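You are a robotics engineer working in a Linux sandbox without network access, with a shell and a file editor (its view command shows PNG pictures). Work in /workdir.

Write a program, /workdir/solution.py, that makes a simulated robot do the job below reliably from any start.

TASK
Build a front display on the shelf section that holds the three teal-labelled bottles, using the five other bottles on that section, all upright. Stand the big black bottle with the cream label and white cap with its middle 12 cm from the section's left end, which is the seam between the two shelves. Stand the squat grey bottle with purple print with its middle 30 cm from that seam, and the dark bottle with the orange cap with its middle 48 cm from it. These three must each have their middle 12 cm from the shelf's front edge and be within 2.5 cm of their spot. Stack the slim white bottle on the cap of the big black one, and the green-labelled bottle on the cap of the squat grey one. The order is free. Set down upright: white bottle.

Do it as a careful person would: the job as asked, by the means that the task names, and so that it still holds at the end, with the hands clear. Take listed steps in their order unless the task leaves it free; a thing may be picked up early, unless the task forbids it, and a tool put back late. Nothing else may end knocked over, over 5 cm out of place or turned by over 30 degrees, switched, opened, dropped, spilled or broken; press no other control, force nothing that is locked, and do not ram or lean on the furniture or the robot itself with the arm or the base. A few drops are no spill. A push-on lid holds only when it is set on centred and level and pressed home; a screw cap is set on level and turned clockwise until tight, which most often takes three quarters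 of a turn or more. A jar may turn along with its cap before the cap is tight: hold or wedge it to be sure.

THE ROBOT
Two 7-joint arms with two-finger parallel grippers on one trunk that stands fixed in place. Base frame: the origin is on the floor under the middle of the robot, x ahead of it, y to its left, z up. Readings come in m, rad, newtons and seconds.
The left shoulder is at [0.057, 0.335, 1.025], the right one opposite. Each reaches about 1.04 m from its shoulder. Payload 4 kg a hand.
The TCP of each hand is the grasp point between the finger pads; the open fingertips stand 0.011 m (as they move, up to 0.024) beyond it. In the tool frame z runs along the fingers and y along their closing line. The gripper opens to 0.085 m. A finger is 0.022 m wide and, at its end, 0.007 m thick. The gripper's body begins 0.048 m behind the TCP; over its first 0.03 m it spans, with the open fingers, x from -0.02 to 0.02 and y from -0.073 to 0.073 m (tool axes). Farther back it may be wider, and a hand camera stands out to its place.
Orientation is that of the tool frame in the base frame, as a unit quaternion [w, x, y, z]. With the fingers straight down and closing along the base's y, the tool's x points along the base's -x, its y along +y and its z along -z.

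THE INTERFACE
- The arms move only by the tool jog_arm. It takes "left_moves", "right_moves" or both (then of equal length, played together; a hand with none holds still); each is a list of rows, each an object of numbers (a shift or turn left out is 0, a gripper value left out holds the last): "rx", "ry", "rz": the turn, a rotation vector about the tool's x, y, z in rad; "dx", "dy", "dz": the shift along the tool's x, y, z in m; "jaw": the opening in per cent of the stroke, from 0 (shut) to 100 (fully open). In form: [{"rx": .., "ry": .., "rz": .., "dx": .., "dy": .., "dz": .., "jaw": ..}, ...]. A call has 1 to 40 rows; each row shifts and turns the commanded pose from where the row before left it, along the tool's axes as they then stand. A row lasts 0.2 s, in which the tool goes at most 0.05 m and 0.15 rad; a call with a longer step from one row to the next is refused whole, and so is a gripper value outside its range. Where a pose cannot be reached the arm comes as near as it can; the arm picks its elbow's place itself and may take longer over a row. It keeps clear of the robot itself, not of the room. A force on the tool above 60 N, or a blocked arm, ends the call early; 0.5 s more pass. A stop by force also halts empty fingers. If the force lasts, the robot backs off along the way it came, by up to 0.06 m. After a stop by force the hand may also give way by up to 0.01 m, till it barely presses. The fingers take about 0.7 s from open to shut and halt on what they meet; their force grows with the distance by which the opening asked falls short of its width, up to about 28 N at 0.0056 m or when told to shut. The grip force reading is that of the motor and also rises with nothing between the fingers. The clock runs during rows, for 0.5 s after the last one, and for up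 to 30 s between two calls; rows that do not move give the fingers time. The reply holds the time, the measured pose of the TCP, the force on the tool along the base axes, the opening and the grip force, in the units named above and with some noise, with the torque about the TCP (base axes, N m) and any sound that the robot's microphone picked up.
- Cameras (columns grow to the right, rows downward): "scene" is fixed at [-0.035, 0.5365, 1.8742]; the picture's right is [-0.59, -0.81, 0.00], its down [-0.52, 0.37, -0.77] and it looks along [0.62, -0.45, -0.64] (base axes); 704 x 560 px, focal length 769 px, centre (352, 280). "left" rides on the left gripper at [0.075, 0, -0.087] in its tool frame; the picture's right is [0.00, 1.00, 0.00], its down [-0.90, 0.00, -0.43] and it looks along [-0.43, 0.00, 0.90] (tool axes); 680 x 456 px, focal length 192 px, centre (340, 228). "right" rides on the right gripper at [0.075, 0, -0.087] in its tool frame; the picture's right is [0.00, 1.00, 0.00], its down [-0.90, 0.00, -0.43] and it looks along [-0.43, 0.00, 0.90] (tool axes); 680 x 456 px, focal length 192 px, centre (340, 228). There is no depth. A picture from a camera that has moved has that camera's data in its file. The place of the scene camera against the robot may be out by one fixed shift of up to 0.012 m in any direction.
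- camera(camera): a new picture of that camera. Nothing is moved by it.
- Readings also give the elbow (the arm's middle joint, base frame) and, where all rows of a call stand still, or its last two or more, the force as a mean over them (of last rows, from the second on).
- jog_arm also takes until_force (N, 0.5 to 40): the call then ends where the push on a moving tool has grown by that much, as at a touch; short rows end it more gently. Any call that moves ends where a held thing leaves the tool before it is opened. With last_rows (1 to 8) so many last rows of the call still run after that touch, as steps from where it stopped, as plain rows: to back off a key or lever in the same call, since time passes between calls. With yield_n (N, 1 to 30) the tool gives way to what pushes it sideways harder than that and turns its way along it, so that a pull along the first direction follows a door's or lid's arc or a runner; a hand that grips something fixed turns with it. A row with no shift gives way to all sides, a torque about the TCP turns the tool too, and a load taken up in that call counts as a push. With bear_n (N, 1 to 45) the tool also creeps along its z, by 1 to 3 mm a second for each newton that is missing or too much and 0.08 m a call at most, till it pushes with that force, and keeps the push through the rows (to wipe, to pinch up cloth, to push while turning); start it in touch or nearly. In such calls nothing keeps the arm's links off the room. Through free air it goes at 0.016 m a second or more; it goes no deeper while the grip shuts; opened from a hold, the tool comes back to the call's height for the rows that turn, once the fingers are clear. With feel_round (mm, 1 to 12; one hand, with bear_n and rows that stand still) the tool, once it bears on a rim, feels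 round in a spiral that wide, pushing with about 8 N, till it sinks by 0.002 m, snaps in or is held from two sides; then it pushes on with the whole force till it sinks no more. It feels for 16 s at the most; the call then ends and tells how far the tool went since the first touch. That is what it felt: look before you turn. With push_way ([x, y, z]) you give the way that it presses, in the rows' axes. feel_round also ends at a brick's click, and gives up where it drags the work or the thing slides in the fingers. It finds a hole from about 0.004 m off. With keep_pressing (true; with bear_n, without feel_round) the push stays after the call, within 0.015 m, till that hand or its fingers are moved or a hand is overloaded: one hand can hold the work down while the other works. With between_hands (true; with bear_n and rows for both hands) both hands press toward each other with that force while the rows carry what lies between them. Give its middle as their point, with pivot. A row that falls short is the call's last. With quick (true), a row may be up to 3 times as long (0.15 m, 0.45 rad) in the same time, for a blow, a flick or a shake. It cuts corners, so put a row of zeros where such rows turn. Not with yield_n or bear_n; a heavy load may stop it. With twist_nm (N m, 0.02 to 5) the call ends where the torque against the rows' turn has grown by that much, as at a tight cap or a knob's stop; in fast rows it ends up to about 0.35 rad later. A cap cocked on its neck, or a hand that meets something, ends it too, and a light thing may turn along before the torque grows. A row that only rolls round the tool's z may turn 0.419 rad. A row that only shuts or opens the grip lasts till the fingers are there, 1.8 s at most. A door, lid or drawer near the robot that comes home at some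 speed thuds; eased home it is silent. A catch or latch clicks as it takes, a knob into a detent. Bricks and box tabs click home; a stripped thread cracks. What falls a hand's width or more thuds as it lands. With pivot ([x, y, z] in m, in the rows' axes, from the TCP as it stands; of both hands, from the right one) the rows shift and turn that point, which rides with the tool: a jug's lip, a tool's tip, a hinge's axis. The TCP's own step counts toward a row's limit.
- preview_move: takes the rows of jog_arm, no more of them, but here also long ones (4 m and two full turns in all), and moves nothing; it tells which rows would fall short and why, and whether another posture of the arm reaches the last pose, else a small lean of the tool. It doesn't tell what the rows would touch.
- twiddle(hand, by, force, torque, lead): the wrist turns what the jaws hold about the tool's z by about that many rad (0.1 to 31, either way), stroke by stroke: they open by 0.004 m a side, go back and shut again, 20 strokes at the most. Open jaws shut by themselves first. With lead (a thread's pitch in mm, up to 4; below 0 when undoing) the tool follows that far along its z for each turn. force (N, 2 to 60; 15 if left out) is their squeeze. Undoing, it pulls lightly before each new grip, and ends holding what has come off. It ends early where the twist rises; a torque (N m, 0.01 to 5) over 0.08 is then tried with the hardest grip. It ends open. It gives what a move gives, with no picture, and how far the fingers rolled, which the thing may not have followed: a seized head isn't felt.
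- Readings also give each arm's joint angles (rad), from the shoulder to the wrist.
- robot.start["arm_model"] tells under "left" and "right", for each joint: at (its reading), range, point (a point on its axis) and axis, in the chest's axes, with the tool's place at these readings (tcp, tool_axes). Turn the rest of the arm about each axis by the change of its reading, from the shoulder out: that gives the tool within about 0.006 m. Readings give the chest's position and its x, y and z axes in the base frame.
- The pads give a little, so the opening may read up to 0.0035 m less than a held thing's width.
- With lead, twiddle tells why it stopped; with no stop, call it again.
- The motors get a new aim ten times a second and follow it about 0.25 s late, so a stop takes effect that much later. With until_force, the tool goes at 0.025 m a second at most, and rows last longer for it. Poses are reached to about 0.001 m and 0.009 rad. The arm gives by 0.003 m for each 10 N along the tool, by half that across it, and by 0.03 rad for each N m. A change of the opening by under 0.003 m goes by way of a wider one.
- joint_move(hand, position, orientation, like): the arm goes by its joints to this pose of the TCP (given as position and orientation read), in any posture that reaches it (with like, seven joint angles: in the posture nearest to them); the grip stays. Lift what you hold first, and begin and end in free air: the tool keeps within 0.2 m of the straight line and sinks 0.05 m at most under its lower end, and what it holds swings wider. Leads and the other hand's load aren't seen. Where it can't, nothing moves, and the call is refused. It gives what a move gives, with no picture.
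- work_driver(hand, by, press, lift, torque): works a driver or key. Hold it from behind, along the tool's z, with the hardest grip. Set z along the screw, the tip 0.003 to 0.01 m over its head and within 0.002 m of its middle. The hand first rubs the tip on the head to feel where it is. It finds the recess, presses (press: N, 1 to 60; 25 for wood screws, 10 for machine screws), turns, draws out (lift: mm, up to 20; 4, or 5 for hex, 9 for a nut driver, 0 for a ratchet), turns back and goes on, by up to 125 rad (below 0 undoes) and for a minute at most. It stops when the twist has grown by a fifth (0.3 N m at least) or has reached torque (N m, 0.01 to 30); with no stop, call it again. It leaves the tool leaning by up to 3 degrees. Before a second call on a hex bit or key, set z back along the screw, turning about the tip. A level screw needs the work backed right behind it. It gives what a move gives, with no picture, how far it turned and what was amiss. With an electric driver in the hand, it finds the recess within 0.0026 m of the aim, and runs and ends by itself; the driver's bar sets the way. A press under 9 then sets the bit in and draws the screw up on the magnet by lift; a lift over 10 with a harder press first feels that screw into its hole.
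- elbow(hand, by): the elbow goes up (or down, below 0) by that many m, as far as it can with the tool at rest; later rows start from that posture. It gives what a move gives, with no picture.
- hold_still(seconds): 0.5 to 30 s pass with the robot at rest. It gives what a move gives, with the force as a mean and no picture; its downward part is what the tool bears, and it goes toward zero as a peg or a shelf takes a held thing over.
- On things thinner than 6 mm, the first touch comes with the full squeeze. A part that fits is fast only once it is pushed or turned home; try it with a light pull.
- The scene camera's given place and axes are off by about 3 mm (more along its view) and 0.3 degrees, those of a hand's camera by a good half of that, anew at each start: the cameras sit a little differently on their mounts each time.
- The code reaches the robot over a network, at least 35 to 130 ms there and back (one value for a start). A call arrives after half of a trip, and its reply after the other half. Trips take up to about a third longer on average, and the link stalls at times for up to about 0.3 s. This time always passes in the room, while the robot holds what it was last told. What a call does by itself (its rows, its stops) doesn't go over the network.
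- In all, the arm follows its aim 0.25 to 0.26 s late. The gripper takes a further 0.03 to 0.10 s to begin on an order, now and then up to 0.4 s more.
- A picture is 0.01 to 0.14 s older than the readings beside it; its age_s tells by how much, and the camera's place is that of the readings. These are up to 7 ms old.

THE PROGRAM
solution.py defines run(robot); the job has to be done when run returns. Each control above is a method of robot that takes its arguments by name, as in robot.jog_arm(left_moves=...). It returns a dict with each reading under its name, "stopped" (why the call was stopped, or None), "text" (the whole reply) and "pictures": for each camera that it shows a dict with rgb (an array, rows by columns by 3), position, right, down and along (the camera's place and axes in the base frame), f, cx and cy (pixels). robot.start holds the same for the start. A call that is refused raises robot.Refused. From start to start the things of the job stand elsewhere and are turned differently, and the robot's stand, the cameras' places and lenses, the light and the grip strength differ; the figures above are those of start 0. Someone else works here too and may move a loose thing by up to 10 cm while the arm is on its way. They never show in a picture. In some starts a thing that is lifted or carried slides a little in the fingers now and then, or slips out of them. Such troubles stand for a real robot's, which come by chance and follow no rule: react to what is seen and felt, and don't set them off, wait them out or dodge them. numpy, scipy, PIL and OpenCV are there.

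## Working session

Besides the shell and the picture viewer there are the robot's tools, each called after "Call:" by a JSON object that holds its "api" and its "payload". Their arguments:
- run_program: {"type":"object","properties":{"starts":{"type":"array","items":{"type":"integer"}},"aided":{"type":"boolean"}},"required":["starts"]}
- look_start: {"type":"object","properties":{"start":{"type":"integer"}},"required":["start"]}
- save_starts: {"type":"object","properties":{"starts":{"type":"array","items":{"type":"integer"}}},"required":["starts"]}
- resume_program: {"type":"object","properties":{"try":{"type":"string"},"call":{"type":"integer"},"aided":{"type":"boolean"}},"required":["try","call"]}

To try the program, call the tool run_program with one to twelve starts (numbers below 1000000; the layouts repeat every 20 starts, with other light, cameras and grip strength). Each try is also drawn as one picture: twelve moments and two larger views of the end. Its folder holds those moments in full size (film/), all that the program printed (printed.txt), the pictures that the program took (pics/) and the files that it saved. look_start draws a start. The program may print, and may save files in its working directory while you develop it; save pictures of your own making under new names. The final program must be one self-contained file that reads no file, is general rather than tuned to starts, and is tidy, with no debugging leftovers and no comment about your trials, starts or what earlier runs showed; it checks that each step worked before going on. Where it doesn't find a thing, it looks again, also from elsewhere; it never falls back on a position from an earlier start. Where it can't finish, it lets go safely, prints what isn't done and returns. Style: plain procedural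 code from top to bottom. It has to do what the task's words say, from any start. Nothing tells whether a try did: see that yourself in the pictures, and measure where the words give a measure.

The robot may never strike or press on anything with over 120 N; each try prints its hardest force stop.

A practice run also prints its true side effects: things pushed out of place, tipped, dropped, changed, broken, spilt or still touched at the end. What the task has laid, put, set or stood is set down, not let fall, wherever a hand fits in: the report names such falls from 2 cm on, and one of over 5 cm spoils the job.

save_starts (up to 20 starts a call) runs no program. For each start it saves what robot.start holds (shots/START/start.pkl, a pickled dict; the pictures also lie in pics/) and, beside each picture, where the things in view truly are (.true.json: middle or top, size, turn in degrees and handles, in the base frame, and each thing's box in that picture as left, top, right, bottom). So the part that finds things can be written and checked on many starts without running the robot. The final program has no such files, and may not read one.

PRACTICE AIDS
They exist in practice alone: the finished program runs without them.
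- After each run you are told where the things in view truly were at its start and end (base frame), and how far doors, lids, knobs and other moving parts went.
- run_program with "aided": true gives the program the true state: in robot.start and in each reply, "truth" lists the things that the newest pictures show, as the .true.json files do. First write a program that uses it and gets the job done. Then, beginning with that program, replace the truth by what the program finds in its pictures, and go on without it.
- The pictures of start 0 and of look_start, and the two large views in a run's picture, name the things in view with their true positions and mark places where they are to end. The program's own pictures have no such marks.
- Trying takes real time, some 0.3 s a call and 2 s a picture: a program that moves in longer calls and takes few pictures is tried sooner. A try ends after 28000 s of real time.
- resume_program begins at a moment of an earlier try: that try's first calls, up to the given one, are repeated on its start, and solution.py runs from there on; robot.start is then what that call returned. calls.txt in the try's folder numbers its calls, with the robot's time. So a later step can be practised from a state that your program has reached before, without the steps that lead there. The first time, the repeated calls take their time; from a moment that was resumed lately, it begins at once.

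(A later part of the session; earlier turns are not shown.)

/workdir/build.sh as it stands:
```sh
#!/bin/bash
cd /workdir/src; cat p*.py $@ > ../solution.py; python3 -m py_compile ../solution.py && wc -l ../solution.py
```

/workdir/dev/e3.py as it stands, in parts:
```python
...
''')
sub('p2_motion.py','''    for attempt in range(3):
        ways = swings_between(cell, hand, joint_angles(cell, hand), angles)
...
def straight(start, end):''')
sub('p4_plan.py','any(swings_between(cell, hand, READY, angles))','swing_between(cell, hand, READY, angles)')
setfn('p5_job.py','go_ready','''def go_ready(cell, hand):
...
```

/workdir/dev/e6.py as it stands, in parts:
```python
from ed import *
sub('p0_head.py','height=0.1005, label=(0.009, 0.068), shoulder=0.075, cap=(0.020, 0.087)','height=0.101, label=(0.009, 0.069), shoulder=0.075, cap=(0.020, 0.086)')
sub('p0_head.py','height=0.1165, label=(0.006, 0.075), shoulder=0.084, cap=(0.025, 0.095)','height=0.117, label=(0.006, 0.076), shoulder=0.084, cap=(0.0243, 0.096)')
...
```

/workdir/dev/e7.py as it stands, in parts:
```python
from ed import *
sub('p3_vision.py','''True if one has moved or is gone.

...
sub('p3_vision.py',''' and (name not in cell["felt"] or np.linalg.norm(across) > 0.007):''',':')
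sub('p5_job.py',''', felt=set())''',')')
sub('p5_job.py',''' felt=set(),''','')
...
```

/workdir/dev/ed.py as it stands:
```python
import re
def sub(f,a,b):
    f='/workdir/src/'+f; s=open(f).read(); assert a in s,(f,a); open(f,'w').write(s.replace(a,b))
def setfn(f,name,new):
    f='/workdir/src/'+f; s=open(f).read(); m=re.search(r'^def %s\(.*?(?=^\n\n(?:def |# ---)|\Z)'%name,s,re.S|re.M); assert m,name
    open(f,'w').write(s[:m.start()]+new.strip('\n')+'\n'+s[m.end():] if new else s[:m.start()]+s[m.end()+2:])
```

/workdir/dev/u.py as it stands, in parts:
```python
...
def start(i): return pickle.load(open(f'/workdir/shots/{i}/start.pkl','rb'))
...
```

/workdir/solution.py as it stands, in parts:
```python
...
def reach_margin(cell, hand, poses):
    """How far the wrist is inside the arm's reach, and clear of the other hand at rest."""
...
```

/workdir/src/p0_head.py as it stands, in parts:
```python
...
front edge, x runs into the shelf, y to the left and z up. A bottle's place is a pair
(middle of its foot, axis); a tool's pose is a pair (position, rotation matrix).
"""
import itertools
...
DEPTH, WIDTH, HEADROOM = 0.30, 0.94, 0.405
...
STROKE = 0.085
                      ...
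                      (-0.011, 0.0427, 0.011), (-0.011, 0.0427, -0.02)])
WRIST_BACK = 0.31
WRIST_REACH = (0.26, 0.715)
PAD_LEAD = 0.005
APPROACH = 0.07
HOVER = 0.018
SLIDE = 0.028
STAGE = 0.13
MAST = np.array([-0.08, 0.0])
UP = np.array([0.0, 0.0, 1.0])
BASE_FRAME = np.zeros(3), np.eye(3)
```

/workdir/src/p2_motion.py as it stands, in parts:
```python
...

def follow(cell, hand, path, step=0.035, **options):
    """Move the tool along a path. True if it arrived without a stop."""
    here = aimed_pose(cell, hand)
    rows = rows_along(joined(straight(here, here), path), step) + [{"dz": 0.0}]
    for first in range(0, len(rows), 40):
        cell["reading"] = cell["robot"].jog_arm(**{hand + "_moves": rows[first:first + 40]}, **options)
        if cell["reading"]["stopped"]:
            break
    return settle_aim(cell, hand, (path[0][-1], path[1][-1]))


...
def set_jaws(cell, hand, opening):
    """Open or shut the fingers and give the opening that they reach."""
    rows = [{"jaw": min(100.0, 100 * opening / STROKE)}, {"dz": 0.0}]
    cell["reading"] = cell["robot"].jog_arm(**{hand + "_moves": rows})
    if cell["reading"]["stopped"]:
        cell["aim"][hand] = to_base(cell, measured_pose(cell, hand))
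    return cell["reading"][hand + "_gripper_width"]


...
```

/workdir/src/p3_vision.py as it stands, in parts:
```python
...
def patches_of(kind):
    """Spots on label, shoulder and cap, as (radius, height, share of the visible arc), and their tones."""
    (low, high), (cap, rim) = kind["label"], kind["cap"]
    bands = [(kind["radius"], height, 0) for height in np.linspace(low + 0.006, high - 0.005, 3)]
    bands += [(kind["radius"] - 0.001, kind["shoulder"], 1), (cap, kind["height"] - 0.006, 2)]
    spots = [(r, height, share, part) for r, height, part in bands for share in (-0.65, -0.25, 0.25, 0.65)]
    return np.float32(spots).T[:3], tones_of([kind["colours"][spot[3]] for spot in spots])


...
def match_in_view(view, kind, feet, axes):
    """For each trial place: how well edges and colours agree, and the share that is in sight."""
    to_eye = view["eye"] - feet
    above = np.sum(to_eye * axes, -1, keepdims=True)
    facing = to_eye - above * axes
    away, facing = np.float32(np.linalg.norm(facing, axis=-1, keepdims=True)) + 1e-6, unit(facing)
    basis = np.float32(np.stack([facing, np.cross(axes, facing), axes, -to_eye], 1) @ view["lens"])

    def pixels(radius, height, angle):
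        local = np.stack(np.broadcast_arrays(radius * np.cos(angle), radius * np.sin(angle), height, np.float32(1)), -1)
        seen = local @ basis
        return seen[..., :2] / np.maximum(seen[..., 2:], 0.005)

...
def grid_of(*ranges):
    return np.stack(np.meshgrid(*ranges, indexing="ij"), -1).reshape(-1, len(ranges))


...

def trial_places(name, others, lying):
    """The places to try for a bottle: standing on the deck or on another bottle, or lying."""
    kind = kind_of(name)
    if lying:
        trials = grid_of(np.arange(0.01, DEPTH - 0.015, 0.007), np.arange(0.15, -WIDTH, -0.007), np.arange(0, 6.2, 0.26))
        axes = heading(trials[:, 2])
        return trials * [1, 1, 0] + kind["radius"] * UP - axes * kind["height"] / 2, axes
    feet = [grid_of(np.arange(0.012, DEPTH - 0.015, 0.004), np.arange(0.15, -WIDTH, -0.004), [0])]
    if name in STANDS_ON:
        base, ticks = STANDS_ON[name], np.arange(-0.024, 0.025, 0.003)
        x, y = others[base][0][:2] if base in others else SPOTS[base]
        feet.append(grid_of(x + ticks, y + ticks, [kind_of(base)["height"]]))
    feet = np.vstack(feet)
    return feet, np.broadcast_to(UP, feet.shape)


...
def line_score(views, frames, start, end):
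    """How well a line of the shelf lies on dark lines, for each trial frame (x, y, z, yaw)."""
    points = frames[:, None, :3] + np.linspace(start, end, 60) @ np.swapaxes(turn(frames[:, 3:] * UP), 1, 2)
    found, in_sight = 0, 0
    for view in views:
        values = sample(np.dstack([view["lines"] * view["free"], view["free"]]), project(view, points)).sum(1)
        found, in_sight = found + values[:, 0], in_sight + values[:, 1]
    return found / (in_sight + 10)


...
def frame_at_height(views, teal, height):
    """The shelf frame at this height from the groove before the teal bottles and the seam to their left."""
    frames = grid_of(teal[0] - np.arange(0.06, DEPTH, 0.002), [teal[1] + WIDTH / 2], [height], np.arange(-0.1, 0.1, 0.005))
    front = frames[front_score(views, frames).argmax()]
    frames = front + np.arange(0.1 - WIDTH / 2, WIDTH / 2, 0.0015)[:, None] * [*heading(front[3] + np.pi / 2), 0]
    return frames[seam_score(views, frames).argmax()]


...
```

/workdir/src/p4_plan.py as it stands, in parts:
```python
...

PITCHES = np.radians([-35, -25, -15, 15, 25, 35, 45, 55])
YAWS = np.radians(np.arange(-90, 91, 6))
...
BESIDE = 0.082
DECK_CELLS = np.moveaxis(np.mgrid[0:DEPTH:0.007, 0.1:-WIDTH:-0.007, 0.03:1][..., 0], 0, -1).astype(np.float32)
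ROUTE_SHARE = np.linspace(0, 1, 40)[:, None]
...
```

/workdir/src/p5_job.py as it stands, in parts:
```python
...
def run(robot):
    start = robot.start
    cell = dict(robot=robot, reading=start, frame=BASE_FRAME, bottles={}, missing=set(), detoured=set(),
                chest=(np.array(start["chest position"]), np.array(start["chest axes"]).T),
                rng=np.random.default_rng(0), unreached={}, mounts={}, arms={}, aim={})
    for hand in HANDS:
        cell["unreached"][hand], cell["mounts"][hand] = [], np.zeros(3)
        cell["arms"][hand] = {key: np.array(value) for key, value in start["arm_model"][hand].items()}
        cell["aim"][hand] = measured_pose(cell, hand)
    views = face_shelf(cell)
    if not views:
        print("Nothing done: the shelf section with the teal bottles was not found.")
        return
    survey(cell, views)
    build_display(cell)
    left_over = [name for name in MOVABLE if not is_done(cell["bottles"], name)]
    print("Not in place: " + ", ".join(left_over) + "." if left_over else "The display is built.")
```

```bash
cd /workdir && cp keep/src014/p*.py src/ && cat > /tmp/e.py <<'E'
import sys; sys.path.insert(0,'/workdir/dev')
from ed import *
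sub('p2_motion.py','''def follow(cell,''','''def jog(cell, hand, rows, **options):
    """Play rows with one hand. True if they were neither refused nor stopped."""
    try:
        cell["reading"] = cell["robot"].jog_arm(**{hand + "_moves": rows}, **options)
    except cell["robot"].Refused:
        return False
    return not cell["reading"]["stopped"]


def follow(cell,''')
sub('p2_motion.py','''        cell["reading"] = cell["robot"].jog_arm(**{hand + "_moves": rows[first:first + 40]}, **options)
        if cell["reading"]["stopped"]:
''','''        if not jog(cell, hand, rows[first:first + 40], **options):
''')
sub('p2_motion.py','''    rows = [{"jaw": min(100.0, 100 * opening / STROKE)}, {"dz": 0.0}]
    cell["reading"] = cell["robot"].jog_arm(**{hand + "_moves": rows})
    if cell["reading"]["stopped"]:
''','''    if not jog(cell, hand, [{"jaw": min(100.0, 100 * opening / STROKE)}, {"dz": 0.0}]):
''')
sub('p3_vision.py','trial_places','candidate_places')
sub('p3_vision.py','each trial place','each candidate place')
sub('p3_vision.py','each trial frame','each candidate frame')
sub('p3_vision.py','trials','guesses')
sub('p3_vision.py','''        local = np.stack(np.broadcast_arrays(radius * np.cos(angle), radius * np.sin(angle), height, np.float32(1)), -1)
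        seen = local @ basis
''','''        local = np.broadcast_arrays(radius * np.cos(angle), radius * np.sin(angle), height, np.float32(1))
        seen = np.stack(local, -1) @ basis
''')
sub('p3_vision.py','''grid_of(np.arange(0.01, DEPTH - 0.015, 0.007), np.arange(0.15, -WIDTH, -0.007), np.arange(0, 6.2, 0.26))''',
'''grid_of(np.arange(0.01, DEPTH - 0.015, 0.007), np.arange(0.15, -WIDTH, -0.007),
                          np.arange(0, 6.2, 0.26))''')
sub('p3_vision.py','''[teal[1] + WIDTH / 2], [height], np.arange(-0.1, 0.1, 0.005))''','''[teal[1] + WIDTH / 2], [height],
                     np.arange(-0.1, 0.1, 0.005))''')
sub('p4_plan.py','''    if not loaded and gaps.min() > min(0.03, gaps[0] - 0.001, gaps[-1] - 0.001) \\
            and reach_margin(cell, hand, (line, swing)).min() > 0:
''','''    roomy = gaps.min() > min(0.03, gaps[0] - 0.001, gaps[-1] - 0.001)
    if roomy and not loaded and reach_margin(cell, hand, (line, swing)).min() > 0:
''')
sub('p4_plan.py','''PITCHES = np''','''# The hand's dips and headings to choose from, where a bottle can wait, and how far beside its base it is lifted.
PITCHES = np''')
sub('p4_plan.py','''DECK_CELLS =''','''
# The deck as a map, and the spline by which a route is bent.
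DECK_CELLS =''')
sub('p0_head.py','''WRIST_BACK = 0.31
WRIST_REACH = (0.26, 0.715)
PAD_LEAD = 0.005
APPROACH = 0.07
HOVER = 0.018
SLIDE = 0.028
STAGE = 0.13
MAST = np.array([-0.08, 0.0])
UP =''','''MAST = np.array([-0.08, 0.0])
WRIST_BACK = 0.31               # from the TCP back to the wrist
WRIST_REACH = (0.26, 0.715)     # from the shoulder to the wrist, least and most

# Handling.
PAD_LEAD = 0.005                # a gripped bottle's axis lies this far beyond the TCP
APPROACH = 0.07                 # the straight way into a grasp and out of it
HOVER = 0.018                   # the gap under a carried bottle
SLIDE = 0.028                   # the further gap over another bottle, should it sink in the fingers
STAGE = 0.13                    # the longest way between two looks

UP =''')
sub('p0_head.py','''(middle of its foot, axis); a tool's pose is a pair (position, rotation matrix).
''','''(middle of its foot, axis); a tool's pose is a pair (position, rotation matrix). The dict
`cell` holds the robot, its last reading and all that is known of the shelf.
''')
sub('p5_job.py','''    cell = dict(robot=robot, reading=start, frame=BASE_FRAME, bottles={}, missing=set(), detoured=set(),
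                chest=(np.array(start["chest position"]), np.array(start["chest axes"]).T),
                rng=np.random.default_rng(0), unreached={}, mounts={}, arms={}, aim={})
''','''    cell = dict(robot=robot, reading=start, frame=BASE_FRAME, rng=np.random.default_rng(0),
                chest=(np.array(start["chest position"]), np.array(start["chest axes"]).T),
                bottles={}, missing=set(), detoured=set(), unreached={}, mounts={}, arms={}, aim={})
''')
E
python3 /tmp/e.py && ./build.sh && awk 'length>120{print FILENAME": "FNR": "length}' solution.py; python3 -m pyflakes solution.py 2>&1 | head; python3 - <<'E'
import ast,re
s=open('/workdir/solution.py').read();t=ast.parse(s)
names=[n.name for n in t.body if isinstance(n,ast.FunctionDef)]+[x.id for n in t.body if isinstance(n,ast.Assign) for g in n.targets for x in ast.walk(g) if isinstance(x,ast.Name)]+[a.asname or a.name for n in t.body if isinstance(n,(ast.Import,ast.ImportFrom)) for a in n.names]
print('unused:',[n for n in names if len(re.findall(r'\b%s\b'%n,s))<2])
for f in t.body:
    if isinstance(f,ast.FunctionDef):
        st={x.id for x in ast.walk(f) if isinstance(x,ast.Name) and isinstance(x.ctx,ast.Store)}|{a.arg for a in f.args.args}
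        ld={x.id for x in ast.walk(f) if isinstance(x,ast.Name) and isinstance(x.ctx,ast.Load)}
        if st-ld-{'_'}: print(f.name,st-ld)
E
grep -n -i -E "truth|trial|debug|open\(|pickle|print\(" solution.py
```

```text
1458 ../solution.py
python3.13: No module named pyflakes
unused: ['run']
patches_of {'rim'}
1438:            print("Stopped: an arm could not be brought back from the shelf.")
1453:        print("Nothing done: the shelf section with the teal bottles was not found.")
1458:    print("Not in place: " + ", ".join(left_over) + "." if left_over else "The display is built.")
```

```bash
cd /workdir && sed -i 's/(low, high), (cap, rim) = kind\["label"\], kind\["cap"\]/(low, high), cap = kind["label"], kind["cap"][0]/' src/p3_vision.py && ./build.sh && cp solution.py keep/v015.py
```

```text
1458 ../solution.py
```

Call:
{"api": "run_program", "payload": {"starts": [510010,520111,530212,540313,550414,560515,570616,580717,590818,600919], "aided": false}}

```text
start 510010: the program ran to its end; ended at 423 s after 241 calls; force stops 0; side effects: none; picture: runs/015_start510010/film.png
truly, at the start (base frame, m): collagen bottle middle [0.873, 0.257, 0.987], turned -98.0 degrees; right bay main shelf top [0.76, -0.171, 0.93], turned -90.0 degrees; zinc bottle middle [0.87, -0.34, 0.972], turned -100.0 degrees; lutein bottle middle [0.812, 0.164, 0.979], turned -128.0 degrees; calcium bottle middle [0.866, 0.079, 0.976], turned -90.0 degrees; spirulina bottle middle [0.84, -0.03, 0.974], turned -90.0 degrees; price card middle [0.652, -0.155, 0.93], turned -92.0 degrees; price card middle [0.643, 0.03, 0.93], turned -89.0 degrees; price card middle [0.647, 0.492, 0.93], turned -92.0 degrees
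truly, at the end (base frame, m): collagen bottle middle [0.729, 0.179, 0.987], turned -98.0 degrees; right bay main shelf top [0.76, -0.171, 0.93], turned -90.0 degrees; zinc bottle middle [0.728, 0.0, 0.972], turned -102.0 degrees; lutein bottle middle [0.73, -0.18, 0.979], turned -128.0 degrees; calcium bottle middle [0.731, 0.178, 1.093], turned -90.0 degrees; spirulina bottle middle [0.728, -0.002, 1.062], turned -85.0 degrees; price card middle [0.645, -0.36, 0.93], turned -88.0 degrees; price card middle [0.647, 0.492, 0.93], turned -92.0 degrees; price card middle [0.635, 0.238, 0.93], turned -82.0 degrees
The display is built.

start 520111: the program ran to its end; ended at 448 s after 264 calls; force stops 0; side effects: none; picture: runs/015_start520111/film.png
truly, at the start (base frame, m): collagen bottle middle [0.912, 0.403, 0.987], turned 66.0 degrees; right bay main shelf top [0.81, -0.021, 0.93], turned -90.0 degrees; zinc bottle middle [0.92, -0.19, 0.972], turned -100.0 degrees; lutein bottle middle [0.87, 0.31, 0.979], turned -90.0 degrees; calcium bottle middle [0.916, 0.209, 0.976], turned -157.0 degrees; spirulina bottle middle [0.89, 0.12, 0.974], turned -90.0 degrees
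truly, at the end (base frame, m): collagen bottle middle [0.778, 0.333, 0.987], turned 66.0 degrees; right bay main shelf top [0.81, -0.021, 0.93], turned -90.0 degrees; zinc bottle middle [0.778, 0.152, 0.972], turned -89.0 degrees; lutein bottle middle [0.779, -0.027, 0.979], turned -112.0 degrees; calcium bottle middle [0.778, 0.334, 1.093], turned -158.0 degrees; spirulina bottle middle [0.778, 0.152, 1.062], turned -71.0 degrees
The display is built.

start 530212: the program ran to its end; ended at 541 s after 291 calls; force stops 0; side effects: none; picture: runs/015_start530212/film.png
truly, at the start (base frame, m): collagen bottle middle [0.673, 0.357, 0.987], turned -98.0 degrees; right bay main shelf top [0.56, -0.07, 0.93], turned -90.0 degrees; zinc bottle middle [0.67, -0.24, 0.972], turned -100.0 degrees; lutein bottle middle [0.62, 0.26, 0.979], turned -90.0 degrees; calcium bottle middle [0.662, 0.18, 0.976], turned -68.0 degrees; spirulina bottle middle [0.64, 0.07, 0.974], turned -90.0 degrees; price card middle [0.445, -0.26, 0.93], turned -88.0 degrees; price card middle [0.452, -0.055, 0.93], turned -92.0 degrees; bottle cap middle [0.67, -0.24, 1.009], turned -100.0 degrees; price card middle [0.446, 0.592, 0.93], turned -92.0 degrees; bottle cap middle [0.573, 0.628, 1.032], turned -95.0 degrees; bottle cap middle [0.621, -0.03, 1.017], turned -115.0 degrees; bottle cap middle [0.664, -0.075, 1.017], turned -90.0 degrees; fish oil bottle middle [0.621, -0.03, 0.975], turned -115.0 degrees; iron bottle middle [0.573, 0.628, 0.985], turned -95.0 degrees; fish oil bottle middle [0.664, -0.075, 0.975], turned -90.0 degrees
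truly, at the end (base frame, m): collagen bottle middle [0.529, 0.279, 0.987], turned -74.0 degrees; right bay main shelf top [0.56, -0.07, 0.93], turned -90.0 degrees; zinc bottle middle [0.529, 0.1, 0.972], turned -100.0 degrees; lutein bottle middle [0.53, -0.08, 0.979], turned -101.0 degrees; calcium bottle middle [0.528, 0.277, 1.093], turned -68.0 degrees; spirulina bottle middle [0.53, 0.097, 1.062], turned -90.0 degrees; bottle cap middle [0.528, 0.277, 1.133], turned -68.0 degrees; bottle cap middle [0.529, 0.279, 1.036], turned -74.0 degrees; price card middle [0.435, 0.338, 0.93], turned -82.0 degrees; price card middle [0.445, -0.26, 0.93], turned -88.0 degrees; bottle cap middle [0.53, 0.097, 1.101], turned -90.0 degrees; price card middle [0.446, 0.592, 0.93], turned -92.0 degrees; bottle cap middle [0.573, 0.628, 1.032], turned -95.0 degrees; bottle cap middle [0.625, 0.568, 1.032], turned -90.0 degrees; price card middle [0.443, 0.131, 0.93], turned -89.0 degrees; bottle cap middle [0.529, 0.1, 1.009], turned -100.0 degrees
The display is built.

start 540313: the program ran to its end; ended at 405 s after 238 calls; force stops 0; side effects: none; picture: runs/015_start540313/film.png
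truly, at the start (base frame, m): collagen bottle middle [0.865, 0.262, 0.987], turned 98.0 degrees; right bay main shelf top [0.76, -0.171, 0.93], turned -90.0 degrees; zinc bottle middle [0.87, -0.34, 0.972], turned -100.0 degrees; lutein bottle middle [0.82, 0.16, 0.979], turned -90.0 degrees; calcium bottle middle [0.865, 0.041, 0.976], turned -23.0 degrees; spirulina bottle middle [0.84, -0.03, 0.974], turned -90.0 degrees; price card middle [0.652, -0.155, 0.93], turned -92.0 degrees; price card middle [0.647, 0.492, 0.93], turned -92.0 degrees; price card middle [0.643, 0.03, 0.93], turned -89.0 degrees
truly, at the end (base frame, m): collagen bottle middle [0.73, 0.18, 0.987], turned 98.0 degrees; right bay main shelf top [0.76, -0.171, 0.93], turned -90.0 degrees; zinc bottle middle [0.731, 0.0, 0.972], turned -100.0 degrees; lutein bottle middle [0.732, -0.18, 0.979], turned -90.0 degrees; calcium bottle middle [0.73, 0.182, 1.093], turned -23.0 degrees; spirulina bottle middle [0.729, 0.001, 1.062], turned -66.0 degrees; price card middle [0.645, -0.36, 0.93], turned -88.0 degrees; price card middle [0.647, 0.492, 0.93], turned -92.0 degrees; price card middle [0.635, 0.238, 0.93], turned -82.0 degrees
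The display is built.

start 550414: the program ran to its end; ended at 420 s after 241 calls; force stops 0; side effects: none; picture: runs/015_start550414/film.png
truly, at the start (base frame, m): collagen bottle middle [0.823, 0.285, 0.987], turned 0.0 degrees; right bay main shelf top [0.71, -0.121, 0.93], turned -90.0 degrees; zinc bottle middle [0.82, -0.29, 0.972], turned -100.0 degrees; lutein bottle middle [0.76, 0.18, 0.979], turned 53.0 degrees; calcium bottle middle [0.813, 0.099, 0.976], turned -105.0 degrees; spirulina bottle middle [0.79, 0.02, 0.974], turned -90.0 degrees; price card middle [0.602, -0.105, 0.93], turned -92.0 degrees; price card middle [0.595, -0.31, 0.93], turned -88.0 degrees; price card middle [0.597, 0.542, 0.93], turned -92.0 degrees; price card middle [0.593, 0.08, 0.93], turned -89.0 degrees
truly, at the end (base frame, m): collagen bottle middle [0.678, 0.231, 0.987], turned 5.0 degrees; right bay main shelf top [0.71, -0.121, 0.93], turned -90.0 degrees; zinc bottle middle [0.678, 0.051, 0.972], turned -99.0 degrees; lutein bottle middle [0.679, -0.13, 0.979], turned 42.0 degrees; calcium bottle middle [0.677, 0.233, 1.093], turned -105.0 degrees; spirulina bottle middle [0.679, 0.052, 1.062], turned -90.0 degrees; bottle cap middle [0.677, 0.233, 1.133], turned -105.0 degrees; price card middle [0.585, 0.288, 0.93], turned -82.0 degrees; price card middle [0.595, -0.31, 0.93], turned -88.0 degrees; bottle cap middle [0.678, 0.231, 1.036], turned 5.0 degrees; price card middle [0.597, 0.542, 0.93], turned -92.0 degrees
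The display is built.

start 560515: the program ran to its end; ended at 439 s after 249 calls; force stops 0; side effects: none; picture: runs/015_start560515/film.png
truly, at the start (base frame, m): collagen bottle middle [0.773, 0.357, 0.987], turned -98.0 degrees; right bay main shelf top [0.66, -0.071, 0.93], turned -90.0 degrees; zinc bottle middle [0.77, -0.24, 0.972], turned -100.0 degrees; lutein bottle middle [0.706, 0.198, 0.979], turned -94.0 degrees; calcium bottle middle [0.782, 0.164, 0.976], turned -68.0 degrees; spirulina bottle middle [0.74, 0.07, 0.974], turned -90.0 degrees; price card middle [0.552, -0.055, 0.93], turned -92.0 degrees; price card middle [0.545, -0.26, 0.93], turned -88.0 degrees; price card middle [0.547, 0.592, 0.93], turned -92.0 degrees; bottle cap middle [0.721, -0.03, 1.017], turned -115.0 degrees; price card middle [0.543, 0.13, 0.93], turned -89.0 degrees; bottle cap middle [0.673, 0.628, 1.032], turned -95.0 degrees
truly, at the end (base frame, m): collagen bottle middle [0.629, 0.281, 0.987], turned -98.0 degrees; right bay main shelf top [0.66, -0.071, 0.93], turned -90.0 degrees; zinc bottle middle [0.63, 0.101, 0.972], turned -100.0 degrees; lutein bottle middle [0.63, -0.079, 0.979], turned -106.0 degrees; calcium bottle middle [0.629, 0.28, 1.093], turned -68.0 degrees; spirulina bottle middle [0.63, 0.102, 1.062], turned -90.0 degrees; bottle cap middle [0.629, 0.28, 1.133], turned -68.0 degrees; price card middle [0.535, 0.338, 0.93], turned -82.0 degrees; bottle cap middle [0.629, 0.281, 1.036], turned -98.0 degrees; price card middle [0.545, -0.26, 0.93], turned -88.0 degrees; price card middle [0.547, 0.592, 0.93], turned -92.0 degrees; bottle cap middle [0.63, 0.102, 1.101], turned -90.0 degrees; price card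 middle [0.543, 0.13, 0.93], turned -89.0 degrees
The display is built.

start 570616: the program ran to its end; ended at 446 s after 263 calls; force stops 0; side effects: none; picture: runs/015_start570616/film.png
truly, at the start (base frame, m): collagen bottle middle [0.858, 0.261, 0.987], turned -176.0 degrees; right bay main shelf top [0.76, -0.171, 0.93], turned -90.0 degrees; zinc bottle middle [0.87, -0.34, 0.972], turned -100.0 degrees; lutein bottle middle [0.839, 0.138, 0.979], turned -85.0 degrees; calcium bottle middle [0.858, 0.058, 0.976], turned -115.0 degrees; spirulina bottle middle [0.84, -0.03, 0.974], turned -90.0 degrees; price card middle [0.652, -0.155, 0.93], turned -92.0 degrees; price card middle [0.647, 0.492, 0.93], turned -92.0 degrees
truly, at the end (base frame, m): collagen bottle middle [0.73, 0.181, 0.987], turned -176.0 degrees; right bay main shelf top [0.76, -0.171, 0.93], turned -90.0 degrees; zinc bottle middle [0.73, 0.002, 0.972], turned -100.0 degrees; lutein bottle middle [0.732, -0.18, 0.979], turned -84.0 degrees; calcium bottle middle [0.726, 0.181, 1.093], turned -108.0 degrees; spirulina bottle middle [0.73, 0.003, 1.062], turned -69.0 degrees; price card middle [0.645, -0.36, 0.93], turned -88.0 degrees; price card middle [0.647, 0.492, 0.93], turned -92.0 degrees; price card middle [0.635, 0.238, 0.93], turned -82.0 degrees
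The display is built.

start 580717: the program ran to its end; ended at 408 s after 236 calls; force stops 0; side effects: none; picture: runs/015_start580717/film.png
truly, at the start (base frame, m): collagen bottle middle [0.873, 0.257, 0.987], turned -98.0 degrees; right bay main shelf top [0.76, -0.171, 0.93], turned -90.0 degrees; zinc bottle middle [0.87, -0.34, 0.972], turned -100.0 degrees; lutein bottle middle [0.833, 0.159, 0.979], turned 6.0 degrees; calcium bottle middle [0.869, 0.082, 0.976], turned -82.0 degrees; spirulina bottle middle [0.84, -0.03, 0.974], turned -90.0 degrees; price card middle [0.652, -0.155, 0.93], turned -92.0 degrees; price card middle [0.635, 0.238, 0.93], turned -82.0 degrees; price card middle [0.643, 0.03, 0.93], turned -89.0 degrees
truly, at the end (base frame, m): collagen bottle middle [0.73, 0.18, 0.987], turned -98.0 degrees; right bay main shelf top [0.76, -0.171, 0.93], turned -90.0 degrees; zinc bottle middle [0.731, 0.0, 0.972], turned -101.0 degrees; lutein bottle middle [0.731, -0.179, 0.979], turned 11.0 degrees; calcium bottle middle [0.731, 0.18, 1.093], turned -82.0 degrees; spirulina bottle middle [0.732, 0.0, 1.062], turned -90.0 degrees; price card middle [0.645, -0.36, 0.93], turned -88.0 degrees; price card middle [0.647, 0.492, 0.93], turned -92.0 degrees; price card middle [0.635, 0.238, 0.93], turned -82.0 degrees
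The display is built.

start 590818: the program ran to its end; ended at 407 s after 239 calls; force stops 0; side effects: none; picture: runs/015_start590818/film.png
truly, at the start (base frame, m): collagen bottle middle [0.873, 0.257, 0.987], turned -98.0 degrees; right bay main shelf top [0.76, -0.171, 0.93], turned -90.0 degrees; zinc bottle middle [0.87, -0.34, 0.972], turned -100.0 degrees; lutein bottle middle [0.82, 0.16, 0.979], turned -90.0 degrees; calcium bottle middle [0.862, 0.057, 0.976], turned -71.0 degrees; spirulina bottle middle [0.84, -0.03, 0.974], turned -90.0 degrees; price card middle [0.652, -0.155, 0.93], turned -92.0 degrees; price card middle [0.635, 0.238, 0.93], turned -82.0 degrees; price card middle [0.643, 0.03, 0.93], turned -89.0 degrees
truly, at the end (base frame, m): collagen bottle middle [0.728, 0.181, 0.987], turned -99.0 degrees; right bay main shelf top [0.76, -0.171, 0.93], turned -90.0 degrees; zinc bottle middle [0.731, 0.001, 0.972], turned -100.0 degrees; lutein bottle middle [0.73, -0.178, 0.979], turned -91.0 degrees; calcium bottle middle [0.726, 0.184, 1.093], turned -70.0 degrees; spirulina bottle middle [0.729, 0.003, 1.062], turned -67.0 degrees; price card middle [0.645, -0.36, 0.93], turned -88.0 degrees; price card middle [0.647, 0.492, 0.93], turned -92.0 degrees; price card middle [0.635, 0.238, 0.93], turned -82.0 degrees
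The display is built.

start 600919: the program ran to its end; ended at 382 s after 206 calls; force stops 0; side effects: none; picture: runs/015_start600919/film.png
truly, at the start (base frame, m): collagen bottle middle [0.773, 0.257, 0.987], turned -98.0 degrees; right bay main shelf top [0.66, -0.171, 0.93], turned -90.0 degrees; zinc bottle middle [0.77, -0.34, 0.972], turned -100.0 degrees; lutein bottle middle [0.72, 0.16, 0.979], turned -90.0 degrees; calcium bottle middle [0.779, 0.088, 0.976], turned 0.0 degrees; spirulina bottle middle [0.74, -0.03, 0.974], turned -90.0 degrees; price card middle [0.552, -0.155, 0.93], turned -92.0 degrees; price card middle [0.547, 0.492, 0.93], turned -92.0 degrees; price card middle [0.543, 0.03, 0.93], turned -89.0 degrees; bottle cap middle [0.673, 0.528, 1.032], turned -95.0 degrees; price card middle [0.547, 0.732, 0.93], turned -89.0 degrees; bottle cap middle [0.721, -0.13, 1.017], turned -115.0 degrees; price card middle [0.545, -0.36, 0.93], turned -88.0 degrees; iron bottle middle [0.673, 0.528, 0.985], turned -95.0 degrees
truly, at the end (base frame, m): collagen bottle middle [0.628, 0.18, 0.987], turned -86.0 degrees; right bay main shelf top [0.66, -0.171, 0.93], turned -90.0 degrees; zinc bottle middle [0.63, 0.0, 0.972], turned -100.0 degrees; lutein bottle middle [0.629, -0.179, 0.979], turned -90.0 degrees; calcium bottle middle [0.628, 0.18, 1.093], turned 0.0 degrees; spirulina bottle middle [0.628, 0.0, 1.062], turned -19.0 degrees; price card middle [0.545, -0.36, 0.93], turned -88.0 degrees; bottle cap middle [0.628, 0.18, 1.133], turned 0.0 degrees; price card middle [0.547, 0.492, 0.93], turned -92.0 degrees; price card middle [0.535, 0.238, 0.93], turned -82.0 degrees; bottle cap middle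 [0.628, 0.18, 1.036], turned -86.0 degrees; bottle cap middle [0.629, -0.179, 1.024], turned -90.0 degrees; bottle cap middle [0.673, 0.528, 1.032], turned -95.0 degrees; price card middle [0.552, -0.155, 0.93], turned -92.0 degrees; iron bottle middle [0.673, 0.528, 0.985], turned -95.0 degrees; bottle cap middle [0.725, 0.468, 1.032], turned -90.0 degrees
The display is built.
```

Call:
{"api": "run_program", "payload": {"starts": [710000,720101,730202,740303,750404,760505,770606,780707,790808,800909], "aided": false}}

```text
start 710000: the program ran to its end; ended at 418 s after 247 calls; force stops 0; side effects: none; picture: runs/016_start710000/film.png
truly, at the start (base frame, m): collagen bottle middle [0.823, 0.307, 0.987], turned -98.0 degrees; right bay main shelf top [0.71, -0.121, 0.93], turned -90.0 degrees; zinc bottle middle [0.82, -0.29, 0.972], turned -100.0 degrees; lutein bottle middle [0.77, 0.21, 0.979], turned -90.0 degrees; calcium bottle middle [0.815, 0.138, 0.976], turned 49.0 degrees; spirulina bottle middle [0.79, 0.02, 0.974], turned -90.0 degrees; price card middle [0.602, -0.105, 0.93], turned -92.0 degrees; price card middle [0.593, 0.08, 0.93], turned -89.0 degrees; price card middle [0.585, 0.288, 0.93], turned -82.0 degrees; price card middle [0.595, -0.31, 0.93], turned -88.0 degrees
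truly, at the end (base frame, m): collagen bottle middle [0.678, 0.231, 0.987], turned -92.0 degrees; right bay main shelf top [0.71, -0.121, 0.93], turned -90.0 degrees; zinc bottle middle [0.681, 0.05, 0.972], turned -100.0 degrees; lutein bottle middle [0.68, -0.13, 0.979], turned -90.0 degrees; calcium bottle middle [0.678, 0.23, 1.093], turned 49.0 degrees; spirulina bottle middle [0.682, 0.049, 1.062], turned -84.0 degrees; bottle cap middle [0.678, 0.23, 1.133], turned 49.0 degrees; price card middle [0.585, 0.288, 0.93], turned -82.0 degrees; price card middle [0.595, -0.31, 0.93], turned -88.0 degrees; bottle cap middle [0.678, 0.231, 1.036], turned -92.0 degrees; price card middle [0.597, 0.542, 0.93], turned -92.0 degrees
The display is built.

start 720101: the program ran to its end; ended at 463 s after 271 calls; force stops 0; side effects: none; picture: runs/016_start720101/film.png
truly, at the start (base frame, m): collagen bottle middle [0.761, 0.37, 0.987], turned 169.0 degrees; right bay main shelf top [0.66, -0.071, 0.93], turned -90.0 degrees; zinc bottle middle [0.77, -0.24, 0.972], turned -100.0 degrees; lutein bottle middle [0.706, 0.184, 0.979], turned -22.0 degrees; calcium bottle middle [0.782, 0.164, 0.976], turned -68.0 degrees; spirulina bottle middle [0.74, 0.07, 0.974], turned -90.0 degrees; price card middle [0.552, -0.055, 0.93], turned -92.0 degrees; price card middle [0.545, -0.26, 0.93], turned -88.0 degrees; price card middle [0.547, 0.592, 0.93], turned -92.0 degrees; price card middle [0.543, 0.13, 0.93], turned -89.0 degrees; bottle cap middle [0.721, -0.03, 1.017], turned -115.0 degrees; bottle cap middle [0.673, 0.628, 1.032], turned -95.0 degrees; fish oil bottle middle [0.721, -0.03, 0.975], turned -115.0 degrees
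truly, at the end (base frame, m): collagen bottle middle [0.629, 0.281, 0.987], turned 168.0 degrees; right bay main shelf top [0.66, -0.071, 0.93], turned -90.0 degrees; zinc bottle middle [0.629, 0.101, 0.972], turned -100.0 degrees; lutein bottle middle [0.63, -0.079, 0.979], turned -28.0 degrees; calcium bottle middle [0.63, 0.282, 1.093], turned -68.0 degrees; spirulina bottle middle [0.628, 0.102, 1.062], turned -92.0 degrees; bottle cap middle [0.63, 0.282, 1.133], turned -68.0 degrees; price card middle [0.535, 0.338, 0.93], turned -82.0 degrees; bottle cap middle [0.629, 0.281, 1.036], turned 168.0 degrees; price card middle [0.545, -0.26, 0.93], turned -88.0 degrees; price card middle [0.547, 0.592, 0.93], turned -92.0 degrees; bottle cap middle [0.628, 0.102, 1.101], turned -92.0 degrees; price card middle [0.543, 0.13, 0.93], turned -89.0 degrees
The display is built.

start 730202: the program ran to its end; ended at 436 s after 240 calls; force stops 0; side effects: none; picture: runs/016_start730202/film.png
truly, at the start (base frame, m): collagen bottle middle [0.673, 0.457, 0.987], turned -98.0 degrees; right bay main shelf top [0.56, 0.03, 0.93], turned -90.0 degrees; zinc bottle middle [0.67, -0.14, 0.972], turned -100.0 degrees; lutein bottle middle [0.617, 0.318, 0.979], turned 114.0 degrees; calcium bottle middle [0.655, 0.234, 0.976], turned -92.0 degrees; spirulina bottle middle [0.64, 0.17, 0.974], turned -90.0 degrees; price card middle [0.445, -0.16, 0.93], turned -88.0 degrees; price card middle [0.446, 0.692, 0.93], turned -92.0 degrees; bottle cap middle [0.573, 0.728, 1.032], turned -95.0 degrees; bottle cap middle [0.67, -0.14, 1.009], turned -100.0 degrees; price card middle [0.435, 0.438, 0.93], turned -82.0 degrees; iron bottle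 middle [0.573, 0.728, 0.985], turned -95.0 degrees; bottle cap middle [0.625, 0.668, 1.032], turned -90.0 degrees
truly, at the end (base frame, m): collagen bottle middle [0.528, 0.379, 0.987], turned -140.0 degrees; right bay main shelf top [0.56, 0.03, 0.93], turned -90.0 degrees; zinc bottle middle [0.529, 0.199, 0.972], turned -87.0 degrees; lutein bottle middle [0.53, 0.018, 0.979], turned 126.0 degrees; calcium bottle middle [0.53, 0.378, 1.093], turned -87.0 degrees; spirulina bottle middle [0.53, 0.2, 1.062], turned -47.0 degrees; bottle cap middle [0.53, 0.378, 1.133], turned -87.0 degrees; bottle cap middle [0.528, 0.379, 1.036], turned -140.0 degrees; bottle cap middle [0.53, 0.2, 1.101], turned -47.0 degrees; price card middle [0.435, 0.438, 0.93], turned -82.0 degrees; bottle cap middle [0.529, 0.199, 1.009], turned -87.0 degrees; price card middle [0.443, 0.231, 0.93], turned -89.0 degrees; price card middle [0.445, -0.16, 0.93], turned -88.0 degrees; price card middle [0.446, 0.692, 0.93], turned -92.0 degrees; bottle cap middle [0.625, 0.668, 1.032], turned -90.0 degrees
The display is built.

start 740303: the program ran to its end; ended at 449 s after 257 calls; force stops 0; side effects: none; picture: runs/016_start740303/film.png
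truly, at the start (base frame, m): collagen bottle middle [0.723, 0.407, 0.987], turned -98.0 degrees; right bay main shelf top [0.61, -0.021, 0.93], turned -90.0 degrees; zinc bottle middle [0.72, -0.19, 0.972], turned -100.0 degrees; lutein bottle middle [0.67, 0.31, 0.979], turned -90.0 degrees; calcium bottle middle [0.718, 0.201, 0.976], turned 142.0 degrees; spirulina bottle middle [0.69, 0.12, 0.974], turned -90.0 degrees; price card middle [0.502, -0.005, 0.93], turned -92.0 degrees; price card middle [0.495, -0.21, 0.93], turned -88.0 degrees; bottle cap middle [0.671, 0.02, 1.017], turned -115.0 degrees; price card middle [0.493, 0.18, 0.93], turned -89.0 degrees; fish oil bottle middle [0.671, 0.02, 0.975], turned -115.0 degrees; bottle cap middle [0.714, -0.025, 1.017], turned -90.0 degrees; bottle cap middle [0.69, 0.12, 1.013], turned -90.0 degrees; bottle cap middle [0.727, 0.034, 1.017], turned -95.0 degrees; price card middle [0.485, 0.388, 0.93], turned -82.0 degrees; fish oil bottle middle [0.714, -0.025, 0.975], turned -90.0 degrees
truly, at the end (base frame, m): collagen bottle middle [0.579, 0.329, 0.987], turned -74.0 degrees; right bay main shelf top [0.61, -0.021, 0.93], turned -90.0 degrees; zinc bottle middle [0.579, 0.15, 0.972], turned -92.0 degrees; lutein bottle middle [0.581, -0.028, 0.979], turned -98.0 degrees; calcium bottle middle [0.574, 0.329, 1.093], turned 155.0 degrees; spirulina bottle middle [0.579, 0.15, 1.062], turned -69.0 degrees; bottle cap middle [0.574, 0.329, 1.133], turned 155.0 degrees; bottle cap middle [0.579, 0.329, 1.036], turned -74.0 degrees; price card middle [0.485, 0.388, 0.93], turned -82.0 degrees; bottle cap middle [0.579, 0.15, 1.101], turned -69.0 degrees; price card middle [0.495, -0.21, 0.93], turned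 -88.0 degrees; price card middle [0.493, 0.18, 0.93], turned -89.0 degrees; bottle cap middle [0.579, 0.15, 1.009], turned -92.0 degrees; price card middle [0.497, 0.642, 0.93], turned -92.0 degrees
The display is built.

start 750404: the program ran to its end; ended at 496 s after 300 calls; force stops 0; side effects: none; picture: runs/016_start750404/film.png
truly, at the start (base frame, m): collagen bottle middle [0.823, 0.307, 0.987], turned -98.0 degrees; right bay main shelf top [0.71, -0.121, 0.93], turned -90.0 degrees; zinc bottle middle [0.82, -0.29, 0.972], turned -100.0 degrees; lutein bottle middle [0.776, 0.213, 0.979], turned 97.0 degrees; calcium bottle middle [0.832, 0.114, 0.976], turned -68.0 degrees; spirulina bottle middle [0.79, 0.02, 0.974], turned -90.0 degrees; price card middle [0.602, -0.105, 0.93], turned -92.0 degrees; price card middle [0.593, 0.08, 0.93], turned -89.0 degrees; price card middle [0.585, 0.288, 0.93], turned -82.0 degrees; price card middle [0.595, -0.31, 0.93], turned -88.0 degrees
truly, at the end (base frame, m): collagen bottle middle [0.68, 0.229, 0.987], turned -92.0 degrees; right bay main shelf top [0.71, -0.121, 0.93], turned -90.0 degrees; zinc bottle middle [0.681, 0.049, 0.972], turned -99.0 degrees; lutein bottle middle [0.68, -0.129, 0.979], turned 85.0 degrees; calcium bottle middle [0.68, 0.23, 1.093], turned -67.0 degrees; spirulina bottle middle [0.679, 0.049, 1.062], turned -82.0 degrees; price card middle [0.585, 0.288, 0.93], turned -82.0 degrees; bottle cap middle [0.68, 0.23, 1.133], turned -67.0 degrees; price card middle [0.595, -0.31, 0.93], turned -88.0 degrees; price card middle [0.597, 0.542, 0.93], turned -92.0 degrees; bottle cap middle [0.68, 0.229, 1.036], turned -92.0 degrees
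The display is built.

start 760505: the program ran to its end; ended at 429 s after 247 calls; force stops 0; side effects: none; picture: runs/016_start760505/film.png
truly, at the start (base frame, m): collagen bottle middle [0.823, 0.357, 0.987], turned -98.0 degrees; right bay main shelf top [0.71, -0.071, 0.93], turned -90.0 degrees; zinc bottle middle [0.82, -0.24, 0.972], turned -100.0 degrees; lutein bottle middle [0.769, 0.272, 0.979], turned 151.0 degrees; calcium bottle middle [0.832, 0.164, 0.976], turned -68.0 degrees; spirulina bottle middle [0.79, 0.07, 0.974], turned -90.0 degrees; price card middle [0.602, -0.055, 0.93], turned -92.0 degrees; price card middle [0.595, -0.26, 0.93], turned -88.0 degrees; price card middle [0.593, 0.13, 0.93], turned -89.0 degrees; price card middle [0.585, 0.338, 0.93], turned -82.0 degrees
truly, at the end (base frame, m): collagen bottle middle [0.678, 0.28, 0.987], turned -92.0 degrees; right bay main shelf top [0.71, -0.071, 0.93], turned -90.0 degrees; zinc bottle middle [0.677, 0.101, 0.972], turned -100.0 degrees; lutein bottle middle [0.678, -0.081, 0.979], turned 150.0 degrees; calcium bottle middle [0.676, 0.282, 1.093], turned -68.0 degrees; spirulina bottle middle [0.676, 0.102, 1.062], turned -90.0 degrees; bottle cap middle [0.676, 0.282, 1.133], turned -68.0 degrees; price card middle [0.585, 0.338, 0.93], turned -82.0 degrees; bottle cap middle [0.678, 0.28, 1.036], turned -92.0 degrees; price card middle [0.595, -0.26, 0.93], turned -88.0 degrees; price card middle [0.597, 0.592, 0.93], turned -92.0 degrees
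The display is built.

start 770606: the program ran to its end; ended at 406 s after 242 calls; force stops 0; side effects: none; picture: runs/016_start770606/film.png
truly, at the start (base frame, m): collagen bottle middle [0.873, 0.257, 0.987], turned -98.0 degrees; right bay main shelf top [0.76, -0.171, 0.93], turned -90.0 degrees; zinc bottle middle [0.87, -0.34, 0.972], turned -100.0 degrees; lutein bottle middle [0.812, 0.172, 0.979], turned -178.0 degrees; calcium bottle middle [0.871, 0.05, 0.976], turned -115.0 degrees; spirulina bottle middle [0.84, -0.03, 0.974], turned -90.0 degrees; price card middle [0.652, -0.155, 0.93], turned -92.0 degrees; price card middle [0.643, 0.03, 0.93], turned -89.0 degrees; price card middle [0.647, 0.492, 0.93], turned -92.0 degrees
truly, at the end (base frame, m): collagen bottle middle [0.731, 0.179, 0.987], turned -98.0 degrees; right bay main shelf top [0.76, -0.171, 0.93], turned -90.0 degrees; zinc bottle middle [0.731, 0.0, 0.972], turned -100.0 degrees; lutein bottle middle [0.731, -0.181, 0.979], turned -178.0 degrees; calcium bottle middle [0.733, 0.177, 1.093], turned -115.0 degrees; spirulina bottle middle [0.731, -0.001, 1.062], turned -66.0 degrees; price card middle [0.645, -0.36, 0.93], turned -88.0 degrees; price card middle [0.647, 0.492, 0.93], turned -92.0 degrees; price card middle [0.635, 0.238, 0.93], turned -82.0 degrees
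The display is built.

start 780707: the program ran to its end; ended at 486 s after 276 calls; force stops 0; side effects: none; picture: runs/016_start780707/film.png
truly, at the start (base frame, m): collagen bottle middle [0.873, 0.257, 0.987], turned -98.0 degrees; right bay main shelf top [0.76, -0.171, 0.93], turned -90.0 degrees; zinc bottle middle [0.87, -0.34, 0.972], turned -100.0 degrees; lutein bottle middle [0.822, 0.135, 0.979], turned -143.0 degrees; calcium bottle middle [0.867, 0.049, 0.976], turned -176.0 degrees; spirulina bottle middle [0.84, -0.03, 0.974], turned -90.0 degrees; price card middle [0.635, 0.238, 0.93], turned -82.0 degrees; price card middle [0.652, -0.155, 0.93], turned -92.0 degrees
truly, at the end (base frame, m): collagen bottle middle [0.73, 0.181, 0.987], turned -98.0 degrees; right bay main shelf top [0.76, -0.171, 0.93], turned -90.0 degrees; zinc bottle middle [0.732, 0.001, 0.972], turned -100.0 degrees; lutein bottle middle [0.73, -0.178, 0.979], turned -142.0 degrees; calcium bottle middle [0.729, 0.184, 1.093], turned -172.0 degrees; spirulina bottle middle [0.733, 0.001, 1.062], turned -65.0 degrees; price card middle [0.645, -0.36, 0.93], turned -88.0 degrees; price card middle [0.647, 0.492, 0.93], turned -92.0 degrees; price card middle [0.635, 0.238, 0.93], turned -82.0 degrees
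The display is built.

start 790808: the program ran to its end; ended at 434 s after 246 calls; force stops 0; side effects: none; picture: runs/016_start790808/film.png
truly, at the start (base frame, m): collagen bottle middle [0.723, 0.507, 0.987], turned -98.0 degrees; right bay main shelf top [0.61, 0.08, 0.93], turned -90.0 degrees; zinc bottle middle [0.72, -0.09, 0.972], turned -100.0 degrees; lutein bottle middle [0.675, 0.394, 0.979], turned -148.0 degrees; calcium bottle middle [0.707, 0.317, 0.976], turned 6.0 degrees; spirulina bottle middle [0.69, 0.22, 0.974], turned -90.0 degrees; price card middle [0.495, -0.11, 0.93], turned -88.0 degrees; price card middle [0.502, 0.095, 0.93], turned -92.0 degrees; bottle cap middle [0.671, 0.12, 1.017], turned -115.0 degrees; bottle cap middle [0.714, 0.075, 1.017], turned -90.0 degrees; bottle cap middle [0.72, -0.09, 1.009], turned -100.0 degrees; fish oil bottle middle [0.671, 0.12, 0.975], turned -115.0 degrees; price card middle [0.496, 0.742, 0.93], turned -92.0 degrees; price card middle [0.485, 0.488, 0.93], turned -82.0 degrees; fish oil bottle middle [0.714, 0.075, 0.975], turned -90.0 degrees; bottle cap middle [0.727, 0.134, 1.017], turned -95.0 degrees
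truly, at the end (base frame, m): collagen bottle middle [0.579, 0.429, 0.987], turned -122.0 degrees; right bay main shelf top [0.61, 0.08, 0.93], turned -90.0 degrees; zinc bottle middle [0.579, 0.249, 0.972], turned -82.0 degrees; lutein bottle middle [0.579, 0.069, 0.979], turned -112.0 degrees; calcium bottle middle [0.578, 0.429, 1.093], turned 12.0 degrees; spirulina bottle middle [0.579, 0.25, 1.062], turned -60.0 degrees; bottle cap middle [0.578, 0.429, 1.133], turned 12.0 degrees; bottle cap middle [0.579, 0.25, 1.101], turned -60.0 degrees; bottle cap middle [0.579, 0.429, 1.036], turned -122.0 degrees; price card middle [0.485, 0.488, 0.93], turned -82.0 degrees; price card middle [0.493, 0.281, 0.93], turned -89.0 degrees; bottle cap middle [0.579, 0.249, 1.009], turned -82.0 degrees; price card middle [0.495, -0.11, 0.93], turned -88.0 degrees; price card middle [0.502, 0.095, 0.93], turned -92.0 degrees; bottle cap middle [0.579, 0.069, 1.024], turned -112.0 degrees
The display is built.

start 800909: the program ran to its end; ended at 415 s after 240 calls; force stops 0; side effects: none; picture: runs/016_start800909/film.png
truly, at the start (base frame, m): collagen bottle middle [0.873, 0.257, 0.987], turned -98.0 degrees; right bay main shelf top [0.76, -0.171, 0.93], turned -90.0 degrees; zinc bottle middle [0.87, -0.34, 0.972], turned -100.0 degrees; lutein bottle middle [0.812, 0.166, 0.979], turned -111.0 degrees; calcium bottle middle [0.861, 0.038, 0.976], turned -26.0 degrees; spirulina bottle middle [0.84, -0.03, 0.974], turned -90.0 degrees; price card middle [0.652, -0.155, 0.93], turned -92.0 degrees; price card middle [0.635, 0.238, 0.93], turned -82.0 degrees
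truly, at the end (base frame, m): collagen bottle middle [0.73, 0.18, 0.987], turned -98.0 degrees; right bay main shelf top [0.76, -0.171, 0.93], turned -90.0 degrees; zinc bottle middle [0.732, 0.0, 0.972], turned -104.0 degrees; lutein bottle middle [0.731, -0.18, 0.979], turned -115.0 degrees; calcium bottle middle [0.73, 0.181, 1.093], turned -24.0 degrees; spirulina bottle middle [0.731, 0.0, 1.062], turned -72.0 degrees; price card middle [0.645, -0.36, 0.93], turned -88.0 degrees; price card middle [0.647, 0.492, 0.93], turned -92.0 degrees; price card middle [0.635, 0.238, 0.93], turned -82.0 degrees
The display is built.
```

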